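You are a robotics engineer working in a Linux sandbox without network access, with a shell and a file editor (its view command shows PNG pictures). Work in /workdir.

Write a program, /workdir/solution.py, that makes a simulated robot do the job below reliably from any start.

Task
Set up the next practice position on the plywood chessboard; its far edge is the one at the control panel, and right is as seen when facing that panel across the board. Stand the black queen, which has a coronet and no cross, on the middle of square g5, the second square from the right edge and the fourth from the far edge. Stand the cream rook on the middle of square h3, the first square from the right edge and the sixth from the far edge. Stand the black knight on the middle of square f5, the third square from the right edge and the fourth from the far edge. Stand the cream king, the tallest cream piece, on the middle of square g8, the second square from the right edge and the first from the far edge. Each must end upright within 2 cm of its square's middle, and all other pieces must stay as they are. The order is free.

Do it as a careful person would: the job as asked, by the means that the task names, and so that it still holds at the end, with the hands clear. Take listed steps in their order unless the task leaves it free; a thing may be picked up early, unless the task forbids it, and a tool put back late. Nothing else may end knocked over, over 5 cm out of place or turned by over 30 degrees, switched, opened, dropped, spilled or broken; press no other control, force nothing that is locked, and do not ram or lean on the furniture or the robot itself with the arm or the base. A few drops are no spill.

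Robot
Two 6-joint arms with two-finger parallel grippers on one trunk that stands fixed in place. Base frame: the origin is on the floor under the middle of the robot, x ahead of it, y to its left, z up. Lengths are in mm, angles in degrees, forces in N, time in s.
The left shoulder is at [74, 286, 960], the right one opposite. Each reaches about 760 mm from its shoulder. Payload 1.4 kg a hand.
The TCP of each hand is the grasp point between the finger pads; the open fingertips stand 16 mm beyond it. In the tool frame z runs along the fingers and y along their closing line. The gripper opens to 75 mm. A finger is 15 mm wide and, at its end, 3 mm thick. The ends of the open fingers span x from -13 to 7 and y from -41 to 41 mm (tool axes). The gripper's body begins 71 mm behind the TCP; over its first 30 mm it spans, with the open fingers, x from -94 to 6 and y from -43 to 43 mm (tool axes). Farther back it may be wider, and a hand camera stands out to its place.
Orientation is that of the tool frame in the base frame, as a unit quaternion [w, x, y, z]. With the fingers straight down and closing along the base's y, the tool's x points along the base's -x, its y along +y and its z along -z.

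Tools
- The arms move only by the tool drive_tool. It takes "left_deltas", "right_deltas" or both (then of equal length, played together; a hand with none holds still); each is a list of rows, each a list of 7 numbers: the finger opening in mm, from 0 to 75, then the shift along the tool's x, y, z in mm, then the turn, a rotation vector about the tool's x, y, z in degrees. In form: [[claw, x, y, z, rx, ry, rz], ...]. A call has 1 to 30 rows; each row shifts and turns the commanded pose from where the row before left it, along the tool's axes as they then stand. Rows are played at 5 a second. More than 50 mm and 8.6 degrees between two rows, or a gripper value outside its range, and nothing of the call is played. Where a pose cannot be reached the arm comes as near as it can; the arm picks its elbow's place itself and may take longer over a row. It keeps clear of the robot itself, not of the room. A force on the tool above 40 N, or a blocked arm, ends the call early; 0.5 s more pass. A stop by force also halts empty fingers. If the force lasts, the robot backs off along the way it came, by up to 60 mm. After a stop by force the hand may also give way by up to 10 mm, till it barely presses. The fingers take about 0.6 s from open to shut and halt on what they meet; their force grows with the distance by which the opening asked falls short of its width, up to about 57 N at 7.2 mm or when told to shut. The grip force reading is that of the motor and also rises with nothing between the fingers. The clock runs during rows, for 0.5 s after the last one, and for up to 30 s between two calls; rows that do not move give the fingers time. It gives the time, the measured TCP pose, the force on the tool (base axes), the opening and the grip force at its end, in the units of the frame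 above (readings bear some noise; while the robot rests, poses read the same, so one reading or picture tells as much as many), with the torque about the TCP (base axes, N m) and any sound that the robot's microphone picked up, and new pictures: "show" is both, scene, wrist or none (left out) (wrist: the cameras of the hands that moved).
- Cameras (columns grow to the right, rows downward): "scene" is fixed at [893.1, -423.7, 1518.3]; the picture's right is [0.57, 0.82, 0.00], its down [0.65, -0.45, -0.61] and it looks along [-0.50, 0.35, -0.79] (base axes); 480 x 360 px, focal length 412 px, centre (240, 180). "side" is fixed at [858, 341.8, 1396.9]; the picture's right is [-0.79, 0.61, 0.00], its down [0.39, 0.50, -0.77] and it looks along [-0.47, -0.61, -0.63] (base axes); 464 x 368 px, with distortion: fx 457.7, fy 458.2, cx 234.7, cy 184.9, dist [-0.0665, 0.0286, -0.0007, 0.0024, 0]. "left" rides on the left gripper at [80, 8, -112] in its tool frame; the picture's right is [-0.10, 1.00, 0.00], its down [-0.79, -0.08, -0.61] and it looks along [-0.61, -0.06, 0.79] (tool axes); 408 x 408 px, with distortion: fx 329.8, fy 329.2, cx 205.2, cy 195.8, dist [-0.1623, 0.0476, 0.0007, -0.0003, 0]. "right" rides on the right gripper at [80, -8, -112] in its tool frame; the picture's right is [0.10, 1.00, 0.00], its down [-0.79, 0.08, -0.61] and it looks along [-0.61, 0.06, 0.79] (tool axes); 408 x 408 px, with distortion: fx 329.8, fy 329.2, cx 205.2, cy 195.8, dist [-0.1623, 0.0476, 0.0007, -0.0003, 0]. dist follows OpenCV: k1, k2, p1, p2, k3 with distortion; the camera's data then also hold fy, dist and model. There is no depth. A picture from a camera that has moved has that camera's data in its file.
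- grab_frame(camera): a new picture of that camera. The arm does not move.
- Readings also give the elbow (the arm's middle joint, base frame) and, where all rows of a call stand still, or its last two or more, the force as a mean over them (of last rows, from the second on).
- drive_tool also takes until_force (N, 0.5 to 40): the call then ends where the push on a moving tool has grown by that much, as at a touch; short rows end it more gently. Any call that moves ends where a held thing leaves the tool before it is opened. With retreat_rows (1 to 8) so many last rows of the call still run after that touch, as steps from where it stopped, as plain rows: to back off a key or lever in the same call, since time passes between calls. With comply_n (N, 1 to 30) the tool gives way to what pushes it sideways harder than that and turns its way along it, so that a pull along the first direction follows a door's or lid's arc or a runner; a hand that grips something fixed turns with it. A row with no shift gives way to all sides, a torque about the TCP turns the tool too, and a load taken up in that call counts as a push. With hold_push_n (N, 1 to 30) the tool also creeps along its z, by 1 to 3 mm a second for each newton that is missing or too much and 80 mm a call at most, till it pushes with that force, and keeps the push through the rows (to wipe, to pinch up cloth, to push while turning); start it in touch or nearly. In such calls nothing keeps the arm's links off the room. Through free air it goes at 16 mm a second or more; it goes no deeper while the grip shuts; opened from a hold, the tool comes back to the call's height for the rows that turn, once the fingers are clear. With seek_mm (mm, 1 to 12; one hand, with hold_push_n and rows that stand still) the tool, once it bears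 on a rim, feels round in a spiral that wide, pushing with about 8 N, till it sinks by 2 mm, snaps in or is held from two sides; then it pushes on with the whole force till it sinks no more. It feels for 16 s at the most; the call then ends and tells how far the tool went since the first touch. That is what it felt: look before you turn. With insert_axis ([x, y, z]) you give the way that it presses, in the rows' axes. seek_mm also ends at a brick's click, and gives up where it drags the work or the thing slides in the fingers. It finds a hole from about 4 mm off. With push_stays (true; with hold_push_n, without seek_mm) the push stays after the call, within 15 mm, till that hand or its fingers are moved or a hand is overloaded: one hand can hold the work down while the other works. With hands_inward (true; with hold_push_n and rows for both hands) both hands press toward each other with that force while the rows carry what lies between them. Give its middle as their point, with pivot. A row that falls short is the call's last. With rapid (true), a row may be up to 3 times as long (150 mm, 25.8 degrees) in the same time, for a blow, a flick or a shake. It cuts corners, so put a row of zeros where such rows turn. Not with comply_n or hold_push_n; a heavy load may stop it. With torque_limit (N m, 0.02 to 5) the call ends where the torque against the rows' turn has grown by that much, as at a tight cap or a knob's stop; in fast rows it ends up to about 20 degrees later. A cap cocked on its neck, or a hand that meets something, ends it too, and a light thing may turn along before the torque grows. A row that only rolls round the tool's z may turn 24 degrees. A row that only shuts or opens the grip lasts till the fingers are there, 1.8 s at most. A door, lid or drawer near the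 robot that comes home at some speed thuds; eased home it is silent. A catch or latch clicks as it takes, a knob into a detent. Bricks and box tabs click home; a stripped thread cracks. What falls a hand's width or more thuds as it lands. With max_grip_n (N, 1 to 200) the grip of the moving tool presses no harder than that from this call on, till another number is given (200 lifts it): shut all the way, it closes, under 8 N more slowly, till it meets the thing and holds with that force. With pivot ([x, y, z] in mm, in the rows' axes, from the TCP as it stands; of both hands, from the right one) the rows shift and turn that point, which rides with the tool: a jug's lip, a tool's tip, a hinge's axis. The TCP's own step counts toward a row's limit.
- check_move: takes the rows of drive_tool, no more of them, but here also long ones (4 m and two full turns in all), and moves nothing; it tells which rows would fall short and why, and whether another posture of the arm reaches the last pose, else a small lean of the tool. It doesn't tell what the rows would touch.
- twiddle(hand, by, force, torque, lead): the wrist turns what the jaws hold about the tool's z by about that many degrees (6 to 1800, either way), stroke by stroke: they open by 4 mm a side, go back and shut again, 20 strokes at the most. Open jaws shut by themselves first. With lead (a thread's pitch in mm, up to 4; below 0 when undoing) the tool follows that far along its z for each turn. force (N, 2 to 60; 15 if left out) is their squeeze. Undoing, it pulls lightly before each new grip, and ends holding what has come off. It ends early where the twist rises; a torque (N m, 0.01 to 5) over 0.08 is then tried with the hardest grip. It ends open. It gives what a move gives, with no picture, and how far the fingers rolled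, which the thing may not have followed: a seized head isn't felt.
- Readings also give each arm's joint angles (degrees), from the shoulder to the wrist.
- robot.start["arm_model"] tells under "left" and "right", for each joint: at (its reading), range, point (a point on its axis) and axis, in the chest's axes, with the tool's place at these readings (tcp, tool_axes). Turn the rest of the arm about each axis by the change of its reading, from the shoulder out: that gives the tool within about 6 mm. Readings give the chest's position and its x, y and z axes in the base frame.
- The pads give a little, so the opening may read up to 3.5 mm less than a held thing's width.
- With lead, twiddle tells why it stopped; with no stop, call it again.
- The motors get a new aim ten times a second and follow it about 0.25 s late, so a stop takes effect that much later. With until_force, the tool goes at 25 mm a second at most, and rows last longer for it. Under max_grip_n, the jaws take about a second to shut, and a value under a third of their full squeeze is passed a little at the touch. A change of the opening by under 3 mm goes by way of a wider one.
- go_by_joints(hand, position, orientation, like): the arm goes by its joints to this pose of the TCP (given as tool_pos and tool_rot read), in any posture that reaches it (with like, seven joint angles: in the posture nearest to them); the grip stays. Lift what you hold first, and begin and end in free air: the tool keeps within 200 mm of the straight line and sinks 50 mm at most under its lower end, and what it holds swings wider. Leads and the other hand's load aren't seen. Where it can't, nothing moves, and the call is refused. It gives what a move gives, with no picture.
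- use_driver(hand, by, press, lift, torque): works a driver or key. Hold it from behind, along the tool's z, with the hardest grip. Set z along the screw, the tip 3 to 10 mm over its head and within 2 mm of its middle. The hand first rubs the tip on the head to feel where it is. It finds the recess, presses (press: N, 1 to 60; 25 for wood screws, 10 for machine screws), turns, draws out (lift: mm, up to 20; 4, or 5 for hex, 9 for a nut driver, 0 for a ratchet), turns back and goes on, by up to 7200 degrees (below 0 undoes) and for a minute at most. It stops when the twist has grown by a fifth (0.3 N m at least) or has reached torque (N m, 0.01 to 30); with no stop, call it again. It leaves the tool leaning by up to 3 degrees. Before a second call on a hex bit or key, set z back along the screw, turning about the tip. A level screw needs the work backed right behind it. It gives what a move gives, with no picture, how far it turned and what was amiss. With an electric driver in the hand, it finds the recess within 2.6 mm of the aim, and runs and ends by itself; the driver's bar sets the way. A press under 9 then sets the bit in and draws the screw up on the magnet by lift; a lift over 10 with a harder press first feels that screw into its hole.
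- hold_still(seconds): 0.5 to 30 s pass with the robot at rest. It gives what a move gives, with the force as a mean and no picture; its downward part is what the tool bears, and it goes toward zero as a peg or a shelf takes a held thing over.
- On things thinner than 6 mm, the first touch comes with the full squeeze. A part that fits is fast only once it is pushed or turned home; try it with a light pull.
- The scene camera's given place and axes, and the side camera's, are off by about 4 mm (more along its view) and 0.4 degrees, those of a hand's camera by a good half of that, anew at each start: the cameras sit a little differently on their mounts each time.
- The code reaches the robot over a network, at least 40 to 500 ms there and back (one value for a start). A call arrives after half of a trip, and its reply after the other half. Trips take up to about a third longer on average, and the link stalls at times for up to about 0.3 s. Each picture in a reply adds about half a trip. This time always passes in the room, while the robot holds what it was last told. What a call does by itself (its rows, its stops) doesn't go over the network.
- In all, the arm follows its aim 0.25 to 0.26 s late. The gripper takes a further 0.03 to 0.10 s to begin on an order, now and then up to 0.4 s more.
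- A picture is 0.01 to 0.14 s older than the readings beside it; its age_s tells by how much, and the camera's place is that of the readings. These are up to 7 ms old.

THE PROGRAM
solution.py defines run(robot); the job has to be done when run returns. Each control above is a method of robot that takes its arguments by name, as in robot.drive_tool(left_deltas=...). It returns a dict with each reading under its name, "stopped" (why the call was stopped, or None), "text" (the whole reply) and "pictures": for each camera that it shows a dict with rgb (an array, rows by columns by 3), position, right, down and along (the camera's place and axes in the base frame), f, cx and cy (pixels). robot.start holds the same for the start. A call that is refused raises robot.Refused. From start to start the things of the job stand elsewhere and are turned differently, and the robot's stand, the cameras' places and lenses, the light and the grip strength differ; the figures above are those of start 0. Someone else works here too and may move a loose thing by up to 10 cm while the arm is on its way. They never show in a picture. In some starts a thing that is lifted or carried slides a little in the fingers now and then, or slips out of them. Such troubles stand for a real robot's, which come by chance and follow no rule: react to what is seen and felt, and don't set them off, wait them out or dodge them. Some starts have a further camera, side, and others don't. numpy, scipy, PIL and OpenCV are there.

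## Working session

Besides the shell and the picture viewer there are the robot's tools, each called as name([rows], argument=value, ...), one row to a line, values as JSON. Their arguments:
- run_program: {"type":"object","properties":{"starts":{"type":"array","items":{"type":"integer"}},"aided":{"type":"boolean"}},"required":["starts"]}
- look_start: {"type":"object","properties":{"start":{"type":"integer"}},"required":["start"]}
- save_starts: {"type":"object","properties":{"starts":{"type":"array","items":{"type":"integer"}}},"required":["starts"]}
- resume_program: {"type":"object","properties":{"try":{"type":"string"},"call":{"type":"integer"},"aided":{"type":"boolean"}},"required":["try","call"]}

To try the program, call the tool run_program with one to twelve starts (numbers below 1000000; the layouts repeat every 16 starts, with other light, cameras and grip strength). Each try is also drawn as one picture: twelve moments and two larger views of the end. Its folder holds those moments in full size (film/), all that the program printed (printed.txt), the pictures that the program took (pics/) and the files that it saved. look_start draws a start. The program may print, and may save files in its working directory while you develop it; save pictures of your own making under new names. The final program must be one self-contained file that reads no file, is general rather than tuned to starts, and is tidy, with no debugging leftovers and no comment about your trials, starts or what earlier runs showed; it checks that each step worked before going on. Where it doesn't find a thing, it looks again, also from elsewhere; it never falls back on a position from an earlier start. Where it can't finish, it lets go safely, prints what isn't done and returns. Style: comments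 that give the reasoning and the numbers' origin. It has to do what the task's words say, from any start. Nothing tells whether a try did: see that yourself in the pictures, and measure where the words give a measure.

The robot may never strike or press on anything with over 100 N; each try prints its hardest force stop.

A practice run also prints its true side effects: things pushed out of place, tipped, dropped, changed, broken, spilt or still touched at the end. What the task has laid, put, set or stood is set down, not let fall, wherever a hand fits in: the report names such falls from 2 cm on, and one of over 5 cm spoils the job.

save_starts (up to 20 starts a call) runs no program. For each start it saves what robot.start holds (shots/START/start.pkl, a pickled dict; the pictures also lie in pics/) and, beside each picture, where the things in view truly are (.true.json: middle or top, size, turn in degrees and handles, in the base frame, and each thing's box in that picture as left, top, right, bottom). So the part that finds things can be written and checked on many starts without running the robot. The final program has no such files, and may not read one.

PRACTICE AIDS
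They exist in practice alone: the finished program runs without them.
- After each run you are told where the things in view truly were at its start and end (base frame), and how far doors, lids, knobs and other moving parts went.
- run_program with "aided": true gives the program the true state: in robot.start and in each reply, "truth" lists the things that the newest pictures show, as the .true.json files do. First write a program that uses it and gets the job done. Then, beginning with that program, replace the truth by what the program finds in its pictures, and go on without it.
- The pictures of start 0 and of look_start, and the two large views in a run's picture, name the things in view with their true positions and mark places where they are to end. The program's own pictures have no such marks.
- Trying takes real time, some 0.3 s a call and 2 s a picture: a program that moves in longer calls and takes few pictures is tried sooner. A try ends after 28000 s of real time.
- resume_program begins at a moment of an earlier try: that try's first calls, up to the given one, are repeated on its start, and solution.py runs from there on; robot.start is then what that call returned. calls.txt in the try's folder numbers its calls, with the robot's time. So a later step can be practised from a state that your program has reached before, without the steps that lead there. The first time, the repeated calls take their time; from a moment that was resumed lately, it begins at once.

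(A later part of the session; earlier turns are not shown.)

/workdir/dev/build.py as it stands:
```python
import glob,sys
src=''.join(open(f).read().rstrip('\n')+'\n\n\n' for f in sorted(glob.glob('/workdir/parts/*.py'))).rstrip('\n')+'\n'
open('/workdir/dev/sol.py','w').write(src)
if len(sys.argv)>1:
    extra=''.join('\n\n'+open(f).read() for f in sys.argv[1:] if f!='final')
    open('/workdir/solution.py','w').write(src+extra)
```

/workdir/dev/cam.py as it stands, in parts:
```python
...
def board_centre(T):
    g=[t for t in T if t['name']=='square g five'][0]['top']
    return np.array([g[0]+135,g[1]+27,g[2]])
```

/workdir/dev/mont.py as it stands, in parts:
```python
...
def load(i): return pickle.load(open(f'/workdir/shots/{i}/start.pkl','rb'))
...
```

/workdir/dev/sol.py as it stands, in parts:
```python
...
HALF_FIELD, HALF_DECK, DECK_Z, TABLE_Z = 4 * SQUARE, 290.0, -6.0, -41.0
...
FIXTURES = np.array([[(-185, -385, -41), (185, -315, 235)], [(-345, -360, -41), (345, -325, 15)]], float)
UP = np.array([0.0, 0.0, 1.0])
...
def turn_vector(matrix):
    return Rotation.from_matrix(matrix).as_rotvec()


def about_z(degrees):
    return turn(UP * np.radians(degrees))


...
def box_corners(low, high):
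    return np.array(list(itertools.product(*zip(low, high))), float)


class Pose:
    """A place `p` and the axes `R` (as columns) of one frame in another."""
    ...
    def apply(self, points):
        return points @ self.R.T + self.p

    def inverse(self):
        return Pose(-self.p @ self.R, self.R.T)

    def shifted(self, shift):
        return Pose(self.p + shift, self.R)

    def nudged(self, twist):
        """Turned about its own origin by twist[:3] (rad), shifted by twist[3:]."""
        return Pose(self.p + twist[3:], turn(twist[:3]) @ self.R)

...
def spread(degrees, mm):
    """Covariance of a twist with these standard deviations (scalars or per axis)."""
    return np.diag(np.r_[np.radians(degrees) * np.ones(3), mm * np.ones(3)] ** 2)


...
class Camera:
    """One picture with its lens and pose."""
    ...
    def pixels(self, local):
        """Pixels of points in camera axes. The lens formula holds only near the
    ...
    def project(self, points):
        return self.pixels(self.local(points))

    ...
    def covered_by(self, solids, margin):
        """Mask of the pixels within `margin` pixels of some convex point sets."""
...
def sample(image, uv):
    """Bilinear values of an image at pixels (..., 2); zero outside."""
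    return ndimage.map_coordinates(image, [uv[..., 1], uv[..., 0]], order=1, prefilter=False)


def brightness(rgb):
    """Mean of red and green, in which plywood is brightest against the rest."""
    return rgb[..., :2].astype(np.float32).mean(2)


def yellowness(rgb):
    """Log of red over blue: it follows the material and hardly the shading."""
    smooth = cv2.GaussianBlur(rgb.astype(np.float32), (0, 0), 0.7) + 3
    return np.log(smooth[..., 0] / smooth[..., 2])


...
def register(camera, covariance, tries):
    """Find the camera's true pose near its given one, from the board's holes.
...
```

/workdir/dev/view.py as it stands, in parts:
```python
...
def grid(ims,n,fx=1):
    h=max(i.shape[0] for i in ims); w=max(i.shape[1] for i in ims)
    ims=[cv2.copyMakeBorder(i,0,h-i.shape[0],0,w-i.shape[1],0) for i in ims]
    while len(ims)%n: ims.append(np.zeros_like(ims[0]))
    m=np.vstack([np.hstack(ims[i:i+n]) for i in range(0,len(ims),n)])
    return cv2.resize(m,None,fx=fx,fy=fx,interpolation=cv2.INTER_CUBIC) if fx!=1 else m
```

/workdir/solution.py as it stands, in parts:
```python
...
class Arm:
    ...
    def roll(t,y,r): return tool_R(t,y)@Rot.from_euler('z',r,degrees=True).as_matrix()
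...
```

```bash
cd /workdir; cat > parts/20_pieces.py <<'E'
# ---------------------------------------------------------------- pieces

# The set's turned outlines as (height, radius), measured in close pictures.
PROFILES = {
    "pawn": [(0, 12.5), (5, 12.5), (8, 9.5), (12, 7.5), (16, 4.6), (24, 3.2), (25, 7.2), (27, 7.2),
             (29, 3.6), (33, 6), (37, 6.9), (41, 5.5), (44, 1.5)],
    "rook": [(0, 14), (6, 14), (9, 11), (12, 10.5), (14, 8.5), (36, 7), (38, 8.7), (53, 9.7)],
    "knight": [(0, 14.5), (6, 14.5), (10, 11.5)],
    "bishop": [(0, 14), (7, 14), (10, 10), (13, 9.5), (16, 7), (22, 4.8), (33, 3.5), (35, 9.5), (37, 9.5),
               (39, 5), (43, 6.5), (48, 7), (53, 5.5), (60, 2), (63, 3.1), (66, 1.5)],
    "queen": [(0, 16), (7, 16), (11, 11.5), (14, 11), (19, 7.5), (26, 5.2), (43, 4), (45, 10.5), (47, 10.5),
              (52, 5.3), (58, 5.6), (67, 9), (69, 8.5), (71, 2.5), (76, 2)],
    "king": [(0, 16.5), (8, 16.5), (12, 12), (15, 11.5), (21, 7.5), (29, 5.3), (47, 4.3), (49, 11), (51, 11),
             (56, 5.6), (62, 6), (70, 8.7), (72, 8), (75, 2.5), (79, 3.5), (83, 3.5), (86, 2)],
    "can": [(0, 30), (6, 33), (106, 33), (120, 27)],
}
CHESSMEN = ("pawn", "rook", "knight", "bishop", "queen", "king")
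# The knight's flat neck and head, facing +x: (height, back, front, half thickness).
HORSE = [(9, -13, 14, 7.5), (17, -15, 15, 7.5), (31, -15, 5, 7), (34, -14.5, 15, 6.5), (42, -13, 17, 6),
         (51, -8, 8, 5), (59, -2, 2, 4)]


def build_slabs(kind):
    """A piece as a stack of convex slabs, each given by points on its rim."""
    angles = np.linspace(0, 2 * np.pi, 16, endpoint=False)
    rings = [np.c_[r * np.cos(angles), r * np.sin(angles), np.full(16, z)] for z, r in PROFILES[kind]]
    slabs = [np.r_[low, high] for low, high in zip(rings, rings[1:])]
    if kind == "knight":
        rings = [np.tile([(x, y, z) for x in (back, front) for y in (-half, half)], (4, 1))
                 for z, back, front, half in HORSE]
        slabs += [np.r_[low, high] for low, high in zip(rings, rings[1:])]
    return np.array(slabs, float)


SLABS = {kind: build_slabs(kind) for kind in PROFILES}


class Piece:
    """A thing on or near the board; its pose has its origin under its foot."""

    def __init__(self, colour, kind, pose):
        self.colour, self.kind, self.pose = colour, kind, pose
        self.height = SLABS[kind][..., 2].max()
        self.radius = PROFILES[kind][0][1]
        self.middle = pose.apply(UP * self.height / 2)
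        self.upright = pose.R[2, 2] > 0.94
        self.outlines = {}

    def __str__(self):
        return f"{self.colour} {self.kind}"

    def at(self, pose):
        return Piece(self.colour, self.kind, pose)

    def points(self):
        return self.pose.apply(SLABS[self.kind])

    def outline(self, view):
        """(corner, coverage of the pixels from there on) in a view, or None."""
        if view.number not in self.outlines:
            self.outlines[view.number] = draw_outline(view.camera, self.points())
        return self.outlines[view.number]


def draw_outline(camera, slabs):
    local = camera.local(slabs)
    if local[..., 2].min() < 25:
        return None
    uv = camera.pixels(local)
    low, high = np.floor(uv.min((0, 1))).astype(int) - 1, np.ceil(uv.max((0, 1))).astype(int) + 2
    if (high < 0).any() or (low >= camera.shape[::-1]).any():
        return None
    # Drawn three times as fine and averaged, for edges finer than a pixel.
    fine = np.zeros(tuple(3 * (high - low)[::-1]), np.uint8)
    for slab in np.rint(((uv - low) * 3 + 1) * 16).astype(np.int32):
        cv2.fillConvexPoly(fine, cv2.convexHull(slab), 255, shift=4)
    return low, cv2.resize(fine, tuple(high - low), interpolation=cv2.INTER_AREA).astype(np.float32) / 255


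def overlap(corner_a, shape_a, corner_b, shape_b):
    """Slices into two image patches for the part they share, or None."""
    left, top = max(corner_a[0], corner_b[0]), max(corner_a[1], corner_b[1])
    right = min(corner_a[0] + shape_a[1], corner_b[0] + shape_b[1])
    bottom = min(corner_a[1] + shape_a[0], corner_b[1] + shape_b[0])
    if left >= right or top >= bottom:
        return None
    return [np.s_[top - c[1]:bottom - c[1], left - c[0]:right - c[0]] for c in (corner_a, corner_b)]


def soft_step(value, middle, width):
    return np.clip(0.5 + (value - middle) / width, 0, 1).astype(np.float32)


class View:
    """A picture with its true pose, and for each pixel how much more it looks
    like a black or a cream piece than like bare wood (-1 to 1).

    Only pixels with the deck behind them count: against the dark table a black
    piece does not show. `hidden` marks what the robot or the panel covers."""

    numbers = itertools.count()

    def __init__(self, camera, hidden):
        self.camera, self.number = camera, next(View.numbers)
        ground = camera.ground(np.dstack(np.mgrid[:camera.shape[0], :camera.shape[1]][::-1]), DECK_Z)
        self.valid = (np.abs(ground).max(-1) < HALF_DECK - 6) & ~hidden
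        self.evidence = {colour: np.zeros(camera.shape, np.float32) for colour in ("black", "cream")}
        if self.valid.sum() < 2000:
            self.valid[:] = False
            return
        # The median takes out the holes. Light and tint drift over the board, so
        # bare wood is described by smooth fits that disregard what stands out.
        grey = np.log(cv2.medianBlur(brightness(camera.rgb), 3) + 3)
        yellow = cv2.medianBlur(yellowness(camera.rgb), 3)
        x, y = (ground / HALF_DECK).clip(-1, 1).transpose(2, 0, 1)
        terms = np.dstack([np.ones_like(x), x, y, x * x, x * y, y * y])
        bare = self.valid & (grey > np.percentile(grey[self.valid], 80) - 0.6)
        shade = grey - smooth_fit(terms, grey, bare, 0.12)
        bare = self.valid & (shade > -0.45)
        on_field = (np.abs(ground).max(-1) < HALF_FIELD)
        tint = yellow - smooth_fit(np.dstack([terms, on_field]), yellow, bare, 0.025)
        # Black pieces have about a quarter of the wood's brightness, shadows over half.
        black = soft_step(-shade, 0.72, 0.4)
        cream = soft_step(tint, 0.08, 0.1) * (1 - black)
        wood = 1 - black - cream
        self.evidence = {"black": (black - wood) * self.valid, "cream": (cream - wood) * self.valid}

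    def distance(self, piece):
        return np.linalg.norm(piece.middle - self.camera.pose.p)

    def pixel_worth(self, piece):
        """Square mm of a piece per pixel, counted less in coarse pictures."""
        size = self.distance(piece) / self.camera.focal[0]
        return size ** 2 * min(1.0, 0.8 / size)

    def gain(self, piece, others, corner, shape):
        """For a patch of pixels: how much better each is explained if `piece`
        covers it, and whether it could be seen there, given the other pieces."""
        own, behind, free = (np.zeros(shape, np.float32) for _ in range(3))
        shared = overlap(corner, shape, (0, 0), self.camera.shape)
        if shared is None:
            return own, free
        own[shared[0]], free[shared[0]] = self.evidence[piece.colour][shared[1]], self.valid[shared[1]]
        near = [(other, other.outline(self)) for other in others]
        near = [(self.distance(other), other, overlap(corner, shape, drawn[0], drawn[1].shape), drawn[1])
                for other, drawn in near if drawn and overlap(corner, shape, drawn[0], drawn[1].shape)]
        depth = self.distance(piece)
        for distance, other, (here, there), cover in sorted(near, key=lambda item: -item[0]):
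            if distance < depth or other.colour not in self.evidence:
                free[here] *= 1 - cover[there]
            else:
                theirs = np.zeros(shape, np.float32)
                theirs[shared[0]] = self.evidence[other.colour][shared[1]]
                behind[here] += cover[there] * (theirs[here] - behind[here])
        return (own - behind) * free, free

    def support(self, piece, others):
        """(gain, visible area) of a piece in this view, in square mm."""
        drawn = piece.outline(self)
        if drawn is None:
            return np.zeros(2)
        maps = self.gain(piece, others, drawn[0], drawn[1].shape)
        return np.array([(m * drawn[1]).sum() for m in maps]) * self.pixel_worth(piece)


def smooth_fit(terms, values, use, scale):
    """Robust least-squares fit of an image by some terms, over the pixels `use`."""
    rows, target = terms[use][::7], values[use][::7]
    weight, ridge = np.ones(len(rows)), 1e-4 * len(rows) * np.diag([0.0] + [1.0] * (rows.shape[1] - 1))
    for _ in range(8):
        factors = np.linalg.solve((rows.T * weight) @ rows + ridge, (rows.T * weight) @ target)
        weight = 1 / (1 + ((target - rows @ factors) / scale) ** 2)
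    return terms @ factors


def support(piece, others, views):
    return sum(view.support(piece, others) for view in views)


def slide_to_fit(piece, others, views, reach, axes=np.eye(3)[:2]):
    """Shift a piece by up to `reach` along `axes` to where it explains most.

    Over a few mm an outline only shifts in the picture, so one correlation for
    each view rates all the places. Returns the gain and the shifted piece."""
    steps = np.linspace(-reach, reach, 21)
    shifts = np.array(list(itertools.product(steps, repeat=len(axes)))) @ axes
    total = -1e-3 * (shifts ** 2).sum(1)
    for view in views:
        drawn = piece.outline(view)
        if drawn is not None:
            centre = piece.pose.apply(UP * piece.height / 3)
            moves = view.camera.project(centre + shifts) - view.camera.project(centre)
            margin = min(int(np.abs(moves).max()) + 2, 60)
            gain, _ = view.gain(piece, others, drawn[0] - margin, tuple(np.add(drawn[1].shape, 2 * margin)))
            rating = cv2.matchTemplate(gain, drawn[1], cv2.TM_CCORR)
            total = total + sample(rating, moves + margin) * view.pixel_worth(piece)
    return total.max(), piece.at(piece.pose.shifted(shifts[total.argmax()]))


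def refine(piece, others, views, identify):
    """Best place for an upright piece and, with `identify`, its best kind."""
    headings = range(0, 360, 30)
    trials = [piece]
    if identify:
        trials = [Piece(piece.colour, kind, Pose(piece.pose.p, about_z(heading)))
                  for kind in CHESSMEN for heading in (headings if kind == "knight" else [0])]
        trials = sorted(trials, key=lambda trial: -support(trial, others, views)[0])[:4]
    piece = max((slide_to_fit(trial, others, views, 7) for trial in trials), key=lambda fit: fit[0])[1]
    if piece.kind == "knight":
        piece = max((piece.at(piece.pose.nudged(np.radians([0, 0, by, 0, 0, 0]))) for by in (0, -8, 8, -16, 16)),
                    key=lambda trial: support(trial, others, views)[0])
    return slide_to_fit(piece, others, views, 2.5)[1]


def unexplained(pieces, views):
    """Places where several views show a piece's colour that no known piece
    accounts for, as (strength, colour, place), the strongest first."""
    cell = 3.0
    plan = np.dstack(np.meshgrid(*[np.arange(-HALF_DECK + 10, HALF_DECK - 10, cell)] * 2, indexing="ij"))
    column = np.array([np.dstack([plan, np.full(plan.shape[:2], z)]) for z in (3, 9, 17, 28)])
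    totals, seen = {"black": 0.0, "cream": 0.0}, 0.0
    for view in views:
        free = view.valid.astype(np.float32)
        for drawn in filter(None, (piece.outline(view) for piece in pieces)):
            shared = overlap((0, 0), free.shape, drawn[0], drawn[1].shape)
            if shared:
                free[shared[0]] *= 1 - drawn[1][shared[1]]
        uv = view.camera.project(column)
        seen = seen + sample(free, uv).mean(0)
        for colour in totals:
            # Bare wood in one view outweighs the colour in another, which may belong to a neighbour.
            left = view.evidence[colour] * free
            totals[colour] = totals[colour] + sample(np.minimum(left, 2 * left), uv).mean(0)
    found = []
    for colour, total in totals.items():
        strength = ndimage.gaussian_filter(total / (seen + 1), 0.7)
        peaks = (strength == ndimage.maximum_filter(strength, 7)) & (strength > 0.15) & (seen > 1)
        found += [(s, colour, np.r_[xy, 0.0]) for s, xy in zip(strength[peaks], plan[peaks])]
    return sorted(found, key=lambda item: -item[0])


def is_real(piece, others, views):
    """A piece must explain a good part of its outline, seen from two sides."""
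    seen = np.array([view.support(piece, others) for view in views])
    gain, area = seen.sum(0)
    return gain > 0.22 * area and gain > 200 and (seen[:, 0] > 40).sum() >= 2


def crowded(piece, others):
    return any(other.upright and np.linalg.norm(piece.pose.p - other.pose.p) < piece.radius + other.radius - 4
               for other in others)


def map_pieces(known, views):
    """The pieces that explain the views, starting from those known before."""
    pieces = list(known)
    for _ in range(4):
        changed = False
        for _, colour, place in unexplained(pieces, views):
            piece = Piece(colour, "pawn", Pose(place))
            if not crowded(piece, pieces) and support(piece, pieces, views)[0] > 0:
                piece = refine(piece, pieces, views, True)
                if not crowded(piece, pieces) and is_real(piece, pieces, views):
                    pieces.append(piece)
                    changed = True
        for old in [piece for piece in pieces if piece.kind in CHESSMEN]:
            pieces.remove(old)
            gain, area = support(old, pieces, views)
            new = old if area < 300 else refine(old, pieces, views, changed or gain < 0.5 * area)
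            # What these views hardly show stays as it was known.
            if area < 300 or is_real(new, pieces, views):
                pieces.append(new)
            changed |= new not in pieces or new.kind != old.kind
        if not changed:
            break
    return pieces
E
cat > parts/30_hand.py <<'E'
# ---------------------------------------------------------------- the hand's shape

# Sections of a finger as (tool z, lowest tool x, thickness). The side that faces
# the camera is flat at x = 7; the rest was triangulated in the hand's pictures.
FINGER = [(16, -8, 3), (0, -13, 5), (-12, -20, 7), (-35, -40, 16), (-54, -65, 24), (-74, -94, 24)]
FINGER_FLAT = 7.0


def finger_solids(width):
    """The two fingers as convex point sets in the tool frame."""
    solids = []
    for side in (-1, 1):
        rings = [box_corners((x, side * width / 2, z), (FINGER_FLAT, side * (width / 2 + thick), z))
                 for z, x, thick in FINGER]
        solids += [np.r_[a, b] for a, b in zip(rings, rings[1:])]
    return solids


def hand_solids(width):
    """Fingers, their racks, the gripper's body and the wrist, in the tool frame."""
    rack = max(45.0, width / 2 + 24)
    return finger_solids(width) + [box_corners((-94, -rack, -101), (7, rack, -62)),
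                                   box_corners((-78, -34, -190), (-10, 34, -101))]
E
python3 dev/build.py; cat > dev/t4.py <<'E'
import sys,time,pickle; sys.path.insert(0,'/workdir/dev')
from sol import *; from cam import board_centre; from view import grid
np.set_printoptions(precision=1,suppress=True,linewidth=200)
def overlay(v,pieces,ev=False):
    im=(255*(v.camera.rgb[:,:,::-1]/255.)**0.7).astype(np.uint8).copy()
    if ev: im=(np.dstack([v.evidence['black'],v.evidence['cream'],v.evidence['cream']]).clip(0,1)*200+v.valid[...,None]*50).astype(np.uint8)
    for p in pieces:
        d=p.outline(v)
        if d: cv2.drawContours(im,cv2.findContours((d[1]>0.5).astype(np.uint8),cv2.RETR_LIST,cv2.CHAIN_APPROX_NONE)[0],-1,(0,0,255) if p.colour=='black' else (255,80,0),1,offset=tuple(int(x) for x in d[0]))
    return im
def getviews(run,n=8):
    st,log=pickle.load(open(run+'/log.pkl','rb')); o0=board_centre(st['truth']); B=Pose(o0); views=[]
    for name in ('scene','side'):
        c=Camera(st['pictures'][name]); c=c.at(B.inverse()@c.pose); sc,tw,_=register(c,spread(.5,6),6000); c=c.at(c.pose.nudged(tw))
        views.append(View(c,c.covered_by([box_corners(*f) for f in FIXTURES[:1]],1)))
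    for o in [o for o in log if 'right' in o.get('pictures',{})][:n]:
        c=Camera(o['pictures']['right']); T=Pose(o['right_tool_pos'],Rotation.from_quat(np.roll(o['right_tool_rot'],-1)).as_matrix())
        hid=c.covered_by([T.apply(s) for s in hand_solids(o['right_width'])],9)
        c=c.at(B.inverse()@c.pose); sc,tw,_=register(c,spread(3,7),30000); c=c.at(c.pose.nudged(tw)); print('%.0f'%sc,end=' ')
        views.append(View(c,hid))
    return st,o0,views
def sq(p): return 'hgfedcba'[int(np.clip((p[0]+216)//54,0,7))]+str(8-int((p[1]+216)//54))
if __name__=='__main__':
    st,o0,views=getviews(sys.argv[1])
    t=time.time(); ps=map_pieces([],views); print('time',time.time()-t,len(ps))
    T=[t for t in st['truth'] if t['name'].split()[0] in('white','black')]
    for p in sorted(ps,key=lambda p:tuple(np.round(p.pose.p[:2]/54-.5))):
        g,a=support(p,[q for q in ps if q is not p],views)
        m=[t for t in T if np.linalg.norm(np.array(t['centre'][:2])-o0[:2]-p.pose.p[:2])<15]
        print(sq(p.pose.p),p,p.pose.p[:2],'%.2f %d'%(g/a,a),*([m[0]['name'],p.pose.p[:2]+o0[:2]-m[0]['centre'][:2]] if m else []),*([round(np.degrees(turn_vector(p.pose.R))[2]),m[0]['yaw'] if m else ''] if p.kind=='knight' else []))
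    cv2.imwrite('/workdir/v/a.png',grid([overlay(views[i],ps,e) for e in (0,1) for i in (0,1,3,8)],4))
E
python3 dev/t4.py runs/003_start0
```

```text
59 48 45 55 45 56 46 67 time 7.991119623184204 28
h8 cream rook [-164.4 -201.1] 0.73 4996 white rook [ 0.6 -0.1]
h2 black pawn [-186.1  135.6] 0.79 1686 black pawn [0.9 0.6]
h1 cream knight [-188.2  190.6] 0.71 3096 white knight [ 0.8 -0.4] 136 142.0
g7 cream pawn [-133.7 -138.1] 0.64 4814 white pawn [ 0.3 -0.1]
g4 black pawn [-132.1   22.3] 0.83 3998 black pawn [-0.1  0.3]
g3 black knight [-110.4   78. ] 0.72 7624 black knight [1.6 0. ] 128 132.0
f8 cream bishop [ -80.6 -191.2] 0.63 4209
f7 cream pawn [ -80.4 -132.8] 0.63 4212
f4 cream pawn [-82.5  26.7] 0.60 4208
f2 black pawn [-77.6 132.4] 0.75 1906
e8 cream king [ -29.9 -186.8] 0.61 6139 white king [0.1 0.2]
e5 black queen [-51.1 -45.1] 0.79 6880 black queen [-0.1 -0.1]
e3 cream pawn [-23.4  74.7] 0.76 3528
e2 black pawn [-27.3 132.4] 0.75 2224
e1 black rook [-35.6 183. ] 0.72 1271
d8 cream queen [  21.6 -194.2] 0.52 4595
d7 cream pawn [  27.5 -136. ] 0.50 3020
d5 black bishop [ 38.2 -31.7] 0.83 4257
d2 black pawn [ 31.3 137.7] 0.74 1955
c8 cream bishop [  81.6 -190.5] 0.63 2525
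c7 cream pawn [  82.3 -134.4] 0.41 1588
c6 cream knight [ 82.5 -80.2] 0.73 6063 -112 
c4 black rook [81.6 34.3] 0.79 4769
c3 black pawn [84.9 76.8] 0.67 1515
c2 black pawn [ 82.1 136.8] 0.66 1468
b7 cream pawn [ 136.3 -134.6] 0.36 857
b1 black queen [137.9 192.6] 0.92 1416
a2 black pawn [188.5 137.7] 0.73 519
```

View /workdir/v/a.png

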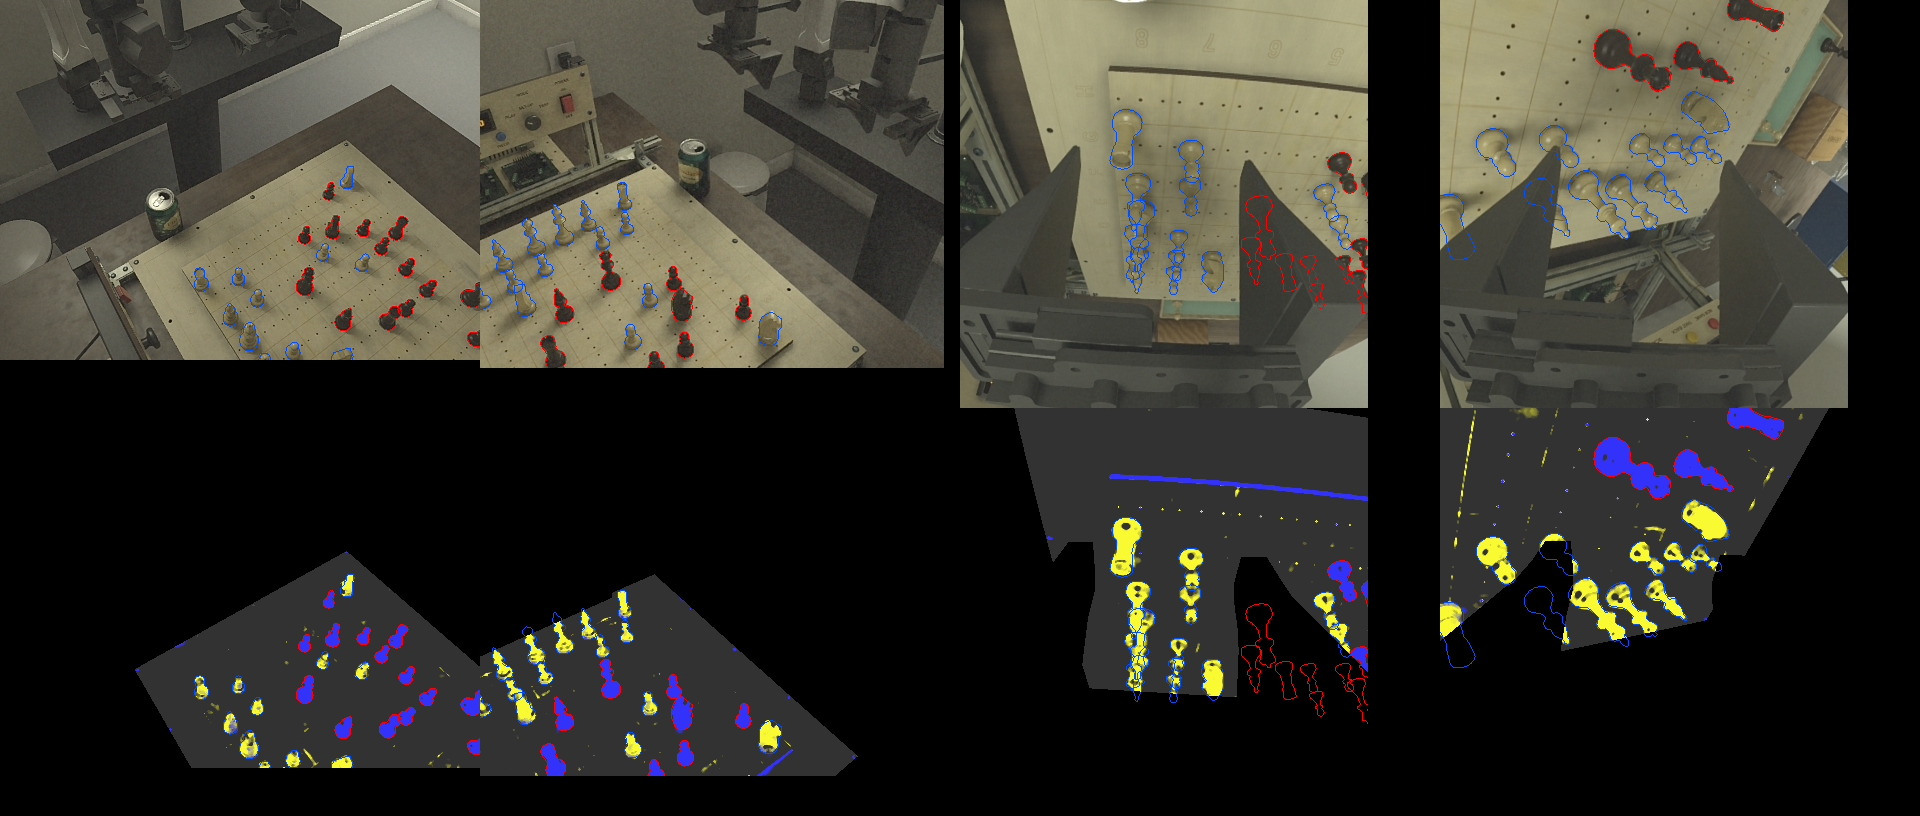

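```bash
cd /workdir; ls; ls dev parts runs; wc -l parts/* dev/*.py; cat parts/10_head.py
```

```text
dev
parts
pics
runs
shots
solution.py
start0
v
dev:
build.py
cam.py
explore_base.py
holes.py
kin.py
mont.py
reg0.py
sol.py
t1.py
t2.py
t3.py
t4.py
view.py

parts:
10_head.py
20_pieces.py
30_hand.py

runs:
002_start0
003_start0
004_start2
004_start23
004_start5
  296 parts/10_head.py
  276 parts/20_pieces.py
   23 parts/30_hand.py
    6 dev/build.py
   20 dev/cam.py
   24 dev/explore_base.py
   20 dev/holes.py
   34 dev/kin.py
   17 dev/mont.py
   44 dev/reg0.py
  599 dev/sol.py
   24 dev/t1.py
   18 dev/t2.py
    8 dev/t3.py
   31 dev/t4.py
    7 dev/view.py
 1447 total
"""Move four chess pieces to their squares on the plywood board.

The joint readings miss the true hand by millimetres and degrees, so everything
is measured against the board: its drilled holes fix the pose of each picture,
and the pieces are found by fitting their outlines to several such pictures.

Unless stated otherwise, lengths are mm and poses are in the board frame: origin
in the middle of the playing surface, x from the right edge (file h) to the left
edge, y from the far edge (rank 8, at the control panel) to the near edge, z up.
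"""
import copy
import heapq
import itertools

import cv2
import numpy as np
from scipy import ndimage
from scipy.spatial import cKDTree
from scipy.spatial.transform import Rotation

# Colour, kind, name of the square, its count from the right and the far edge.
JOBS = [("black", "queen", "g5", 2, 4), ("cream", "rook", "h3", 1, 6),
        ("black", "knight", "f5", 3, 4), ("cream", "king", "g8", 2, 1)]

# The board's own build, measured in pictures of it: 8 x 8 squares on a sheet
# that lies on a wider deck, three holes along the file in every square, and
# screws and holes round the deck's rim.
SQUARE, HOLE_STEP = 54.0, 19.7
HALF_FIELD, HALF_DECK, DECK_Z, TABLE_Z = 4 * SQUARE, 290.0, -6.0, -41.0
MIDDLES = (np.arange(8) - 3.5) * SQUARE
MARKS = np.array(
    [(x, y + d, 0.0) for x in MIDDLES for y in MIDDLES for d in (-HOLE_STEP, 0, HOLE_STEP)]
    + [(x, y, DECK_Z) for x in (-280, 280) for y in (-280, -140, 0, 140, 280)]
    + [(x, y, DECK_Z) for x in (-140, 140) for y in (-280, 280)])
# Lowest and highest corners of the control panel and of the rail under it.
FIXTURES = np.array([[(-185, -385, -41), (185, -315, 235)], [(-345, -360, -41), (345, -325, 15)]], float)

UP = np.array([0.0, 0.0, 1.0])


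class Trouble(Exception):
    """A step did not work out; the message says what was seen or felt."""


# ---------------------------------------------------------------- geometry

def turn(rotation_vector):
    return cv2.Rodrigues(np.asarray(rotation_vector, float))[0]


def turn_vector(matrix):
    return Rotation.from_matrix(matrix).as_rotvec()


def about_z(degrees):
    return turn(UP * np.radians(degrees))


def cross_matrix(v):
    return np.array([[0, -v[2], v[1]], [v[2], 0, -v[0]], [-v[1], v[0], 0]])


def box_corners(low, high):
    return np.array(list(itertools.product(*zip(low, high))), float)


class Pose:
    """A place `p` and the axes `R` (as columns) of one frame in another."""

    def __init__(self, p, R=None):
        self.p = np.array(p, float)
        self.R = np.eye(3) if R is None else np.array(R, float)

    def __matmul__(self, other):
        return Pose(self.apply(other.p), self.R @ other.R)

    def apply(self, points):
        return points @ self.R.T + self.p

    def inverse(self):
        return Pose(-self.p @ self.R, self.R.T)

    def shifted(self, shift):
        return Pose(self.p + shift, self.R)

    def nudged(self, twist):
        """Turned about its own origin by twist[:3] (rad), shifted by twist[3:]."""
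        return Pose(self.p + twist[3:], turn(twist[:3]) @ self.R)

    def twist_to(self, other):
        return np.r_[turn_vector(other.R @ self.R.T), other.p - self.p]


def spread(degrees, mm):
    """Covariance of a twist with these standard deviations (scalars or per axis)."""
    return np.diag(np.r_[np.radians(degrees) * np.ones(3), mm * np.ones(3)] ** 2)


# ---------------------------------------------------------------- cameras

class Camera:
    """One picture with its lens and pose."""

    def __init__(self, picture):
        self.rgb = np.asarray(picture["rgb"])
        self.shape = self.rgb.shape[:2]
        # The given axes are rounded; take the nearest true rotation.
        u, _, vt = np.linalg.svd(np.array([picture[k] for k in ("right", "down", "along")], float).T)
        self.pose = Pose(picture["position"], u @ vt)
        self.focal = np.array([picture["f"], picture.get("fy", picture["f"])], float)
        self.centre = np.array([picture["cx"], picture["cy"]], float)
        self.dist = np.array(picture.get("dist", np.zeros(5)), float)

    def at(self, pose):
        moved = copy.copy(self)
        moved.pose = pose
        return moved

    def local(self, points):
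        return (points - self.pose.p) @ self.pose.R

    def pixels(self, local):
        """Pixels of points in camera axes. The lens formula holds only near the
        field of view, so points far outside are drawn in to 56 degrees."""
        depth = np.maximum(local[..., 2], np.hypot(local[..., 0], local[..., 1]) / 1.5 + 1e-6)
        x, y = local[..., 0] / depth, local[..., 1] / depth
        k1, k2, p1, p2, k3 = self.dist
        r2 = x * x + y * y
        gain = 1 + r2 * (k1 + r2 * (k2 + r2 * k3))
        return np.stack([x * gain + 2 * p1 * x * y + p2 * (r2 + 2 * x * x),
                         y * gain + p1 * (r2 + 2 * y * y) + 2 * p2 * x * y], -1) * self.focal + self.centre

    def project(self, points):
        return self.pixels(self.local(points))

    def inside(self, uv):
        return (uv >= 0).all(-1) & (uv[..., 0] <= self.shape[1] - 1) & (uv[..., 1] <= self.shape[0] - 1)

    def ground(self, uv, height):
        """Where the rays of pixels (..., 2) meet a level plane; far away if they do not."""
        lens = np.array([[self.focal[0], 0, self.centre[0]], [0, self.focal[1], self.centre[1]], [0, 0, 1]])
        rays = cv2.undistortPoints(np.array(uv, float).reshape(-1, 1, 2), lens, self.dist)[:, 0]
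        rays = np.c_[rays, np.ones(len(rays))] @ self.pose.R.T
        length = (height - self.pose.p[2]) / np.minimum(rays[:, 2], -1e-4)
        return (self.pose.p[:2] + rays[:, :2] * length[:, None]).reshape(uv.shape)

    def covered_by(self, solids, margin):
        """Mask of the pixels within `margin` pixels of some convex point sets."""
        mask = np.zeros(self.shape, np.uint8)
        for points in solids:
            local = self.local(points)
            if (local[:, 2] > 0).any():
                cv2.fillConvexPoly(mask, cv2.convexHull(np.rint(self.pixels(local)).astype(np.int32)), 1)
        return cv2.dilate(mask, np.ones((2 * margin + 1,) * 2, np.uint8)) > 0


def sample(image, uv):
    """Bilinear values of an image at pixels (..., 2); zero outside."""
    return ndimage.map_coordinates(image, [uv[..., 1], uv[..., 0]], order=1, prefilter=False)


def brightness(rgb):
    """Mean of red and green, in which plywood is brightest against the rest."""
    return rgb[..., :2].astype(np.float32).mean(2)


def yellowness(rgb):
    """Log of red over blue: it follows the material and hardly the shading."""
    smooth = cv2.GaussianBlur(rgb.astype(np.float32), (0, 0), 0.7) + 3
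    return np.log(smooth[..., 0] / smooth[..., 2])


def find_spots(rgb):
    """Small dark spots on a light ground, as rows of (column, row, weight)."""
    grey = brightness(rgb)
    contrast = np.zeros_like(grey)
    # A 3 mm hole is 1 to 10 pixels wide; it must be darker than all of a ring round it.
    for radius, blur in ((2, 0.6), (3, 0.8), (5, 1.0), (8, 1.3)):
        smooth = cv2.GaussianBlur(grey, (0, 0), blur)
        ring = cv2.circle(np.zeros((2 * radius + 1,) * 2, np.uint8), (radius, radius), radius, 1, 1)
        around = cv2.erode(smooth, ring, borderType=cv2.BORDER_REPLICATE)
        contrast = np.maximum(contrast, (around - smooth) / (around + 10))
    smooth = cv2.GaussianBlur(grey, (0, 0), 0.7)
    ground = cv2.morphologyEx(smooth, cv2.MORPH_CLOSE, np.ones((11, 11), np.uint8))
    peaks = ((contrast > 0.04) & (smooth <= cv2.erode(smooth, np.ones((5, 5), np.uint8)))
             & (ground > 0.35 * np.percentile(smooth, 92)))
    padded = np.pad(smooth, 6, mode="edge")
    offsets = np.mgrid[-6:7, -6:7][::-1]
    spots = []
    for v, u in np.argwhere(peaks[3:-3, 3:-3]) + 3:
        # Centre of the part that is darker than 60 % of the way up to the ring.
        patch, c = padded[v:v + 13, u:u + 13], contrast[v, u]
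        level = patch[6, 6] + 0.6 * c * (patch[6, 6] + 10) / (1 - c)
        labels = cv2.connectedComponents((patch < level).astype(np.uint8), connectivity=4)[1]
        mass = (labels == labels[6, 6]) * (level - patch)
        spots.append([*((u, v) + (offsets * mass).sum((1, 2)) / mass.sum()), min(c / 0.2, 1.0)])
    return np.array(spots).reshape(-1, 3)


def fit_marks(camera, spots, twist, prior):
    """Pull a camera pose onto the spots nearest to the board's marks.

    Returns a score (about the number of marks hit, less the surprise under the
    prior information matrix), the twist and the information the marks gave."""
    score, gained = 0.0, np.zeros((6, 6))
    for gate in (5, 3, 2, 1.5, 1.2, 1.2):  # pixels, narrowing as the fit settles
        moved = camera.at(camera.pose.nudged(twist))
        uv = moved.project(MARKS)
        seen = np.flatnonzero(moved.inside(uv))
        if len(seen) < 3 or len(spots) < 3:
            return -np.inf, twist, gained
        miss, nearest = cKDTree(spots[:, :2]).query(uv[seen])
        close = miss < 1.5 * gate
        seen, miss, found = seen[close], miss[close], spots[nearest[close]]
        slope = np.stack([(camera.at(moved.pose.nudged(step)).project(MARKS[seen]) - uv[seen]) / step.sum()
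                          for step in np.diag([1e-4] * 3 + [1e-2] * 3)], -1)
        weight = np.sqrt(found[:, 2] / (1 + (2 * miss / gate) ** 2)) / (0.35 * gate)
        rows = (slope * weight[:, None, None]).reshape(-1, 6)
        errors = ((found[:, :2] - uv[seen]) * weight[:, None]).ravel()
        gained = rows.T @ rows
        twist = twist + np.linalg.solve(gained + prior, rows.T @ errors - prior @ twist)
        score = (found[:, 2] * np.exp(-miss ** 2)).sum()
    return score - 0.25 * twist @ prior @ twist, twist, gained


def register(camera, covariance, tries):
    """Find the camera's true pose near its given one, from the board's holes.

    The holes nearly repeat every 18 mm, so many poses drawn from `covariance`
    are rated first and the best are fitted. Returns as fit_marks does."""
    spots = find_spots(camera.rgb)
    heat = np.zeros(camera.shape, np.float32)
    heat[tuple(np.rint(spots[:, 1::-1]).astype(int).clip(0, np.array(camera.shape) - 1).T)] = spots[:, 2]
    heat = cv2.GaussianBlur(heat, (0, 0), 2.0) - cv2.GaussianBlur(heat, (0, 0), 7.0)
    local = camera.local(MARKS)
    marks = MARKS[np.hypot(local[:, 0], local[:, 1]) < 1.2 * local[:, 2]] - camera.pose.p

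    def rate(twists):
        axes = Rotation.from_rotvec(twists[:, :3]).as_matrix() @ camera.pose.R
        return np.concatenate([
            sample(heat, camera.pixels((marks - twists[i:i + 2000, None, 3:]) @ axes[i:i + 2000])).sum(1)
            for i in range(0, len(twists), 2000)])

    random, root = np.random.default_rng(0), np.linalg.cholesky(covariance)
    twists = 1.2 * random.standard_normal((tries, 6)) @ root.T
    twists = twists[np.argsort(-rate(twists))[:tries // 80]]
    for scale in (0.25, 0.08):
        near = twists[:, None] + scale * random.standard_normal((len(twists), 24, 6)) @ root.T
        near[:, 0] = twists
        rating = rate(near.reshape(-1, 6)).reshape(len(twists), -1)
        twists = near[np.arange(len(near)), rating.argmax(1)][np.argsort(-rating.max(1))]
    prior = np.linalg.inv(covariance)
    return max((fit_marks(camera, spots, twist, prior) for twist in [np.zeros(6), *twists[:tries // 600 + 3]]),
               key=lambda fit: fit[0])


def find_board(camera):
    """The board's pose in the base frame as one camera sees it, and the fit's score.

    The rows of holes run along the files, which leaves a half turn open. The
    goal squares lie at the right edge and the arms reach only the nearer half
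    of the board, so the right edge is the one that faces the robot."""
    spots = find_spots(camera.rgb)
    if len(spots) < 20:
        return -np.inf, None
    # At the true height and heading the spots, dropped onto the plane, repeat
    # every square across the files and every third of a square along them.
    yaws, periods = np.arange(-89.5, 90, 0.5), np.array([SQUARE, SQUARE / 3])
    axes = np.array([about_z(yaw)[:2, :2] for yaw in yaws])
    guesses = []
    for height in np.arange(600, 950, 4.0):
        plan = camera.ground(spots[:, :2], height) @ axes
        waves = (spots[:, 2:] * np.exp(2j * np.pi * plan / periods)).sum(1)
        k = np.abs(waves).prod(1).argmax()
        guesses.append((np.abs(waves[k]).prod(), height, yaws[k], np.angle(waves[k]) / (2 * np.pi) * periods))
    fits = []
    for _, height, yaw, phase in sorted(guesses, key=lambda guess: -guess[0])[:3]:
        # Which row is which: a mark in view counts for a place if it is hit and
        # a little against it if not. The board's middle lies between two files
        # and between two holes.
        steps = np.mgrid[4:24, -45:45].reshape(2, -1).T + 0.5
        middles = np.c_[phase + steps * periods, np.full(len(steps), height)] @ about_z(yaw).T
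        uv = camera.project(middles[:, None] + MARKS @ about_z(yaw).T)
        miss, nearest = cKDTree(spots[:, :2]).query(uv, distance_upper_bound=4)
        hits = np.r_[spots[:, 2], 0][nearest] ** 0.5 * np.exp(-(miss / 2) ** 2)
        rating = ((hits - 0.15) * camera.inside(uv) * np.where(MARKS[:, 2] < 0, 3, 1)).sum(1)
        board = Pose(middles[rating.argmax()], about_z(yaw))
        seen = camera.at(board.inverse() @ camera.pose)
        # What is still open: a few mm of the board, and the camera's mounting.
        lever = np.eye(6)
        lever[3:, :3] = -cross_matrix(seen.pose.p)
        score, twist, _ = register(seen, lever @ spread(0.5, 6) @ lever.T, 3000)
        board = camera.pose @ seen.pose.nudged(twist).inverse()
        # The board is level; any slope found is the camera's own error.
        fits.append((score, Pose(board.p, about_z(np.degrees(turn_vector(board.R)[2])))))
    return max(fits, key=lambda fit: fit[0])
```

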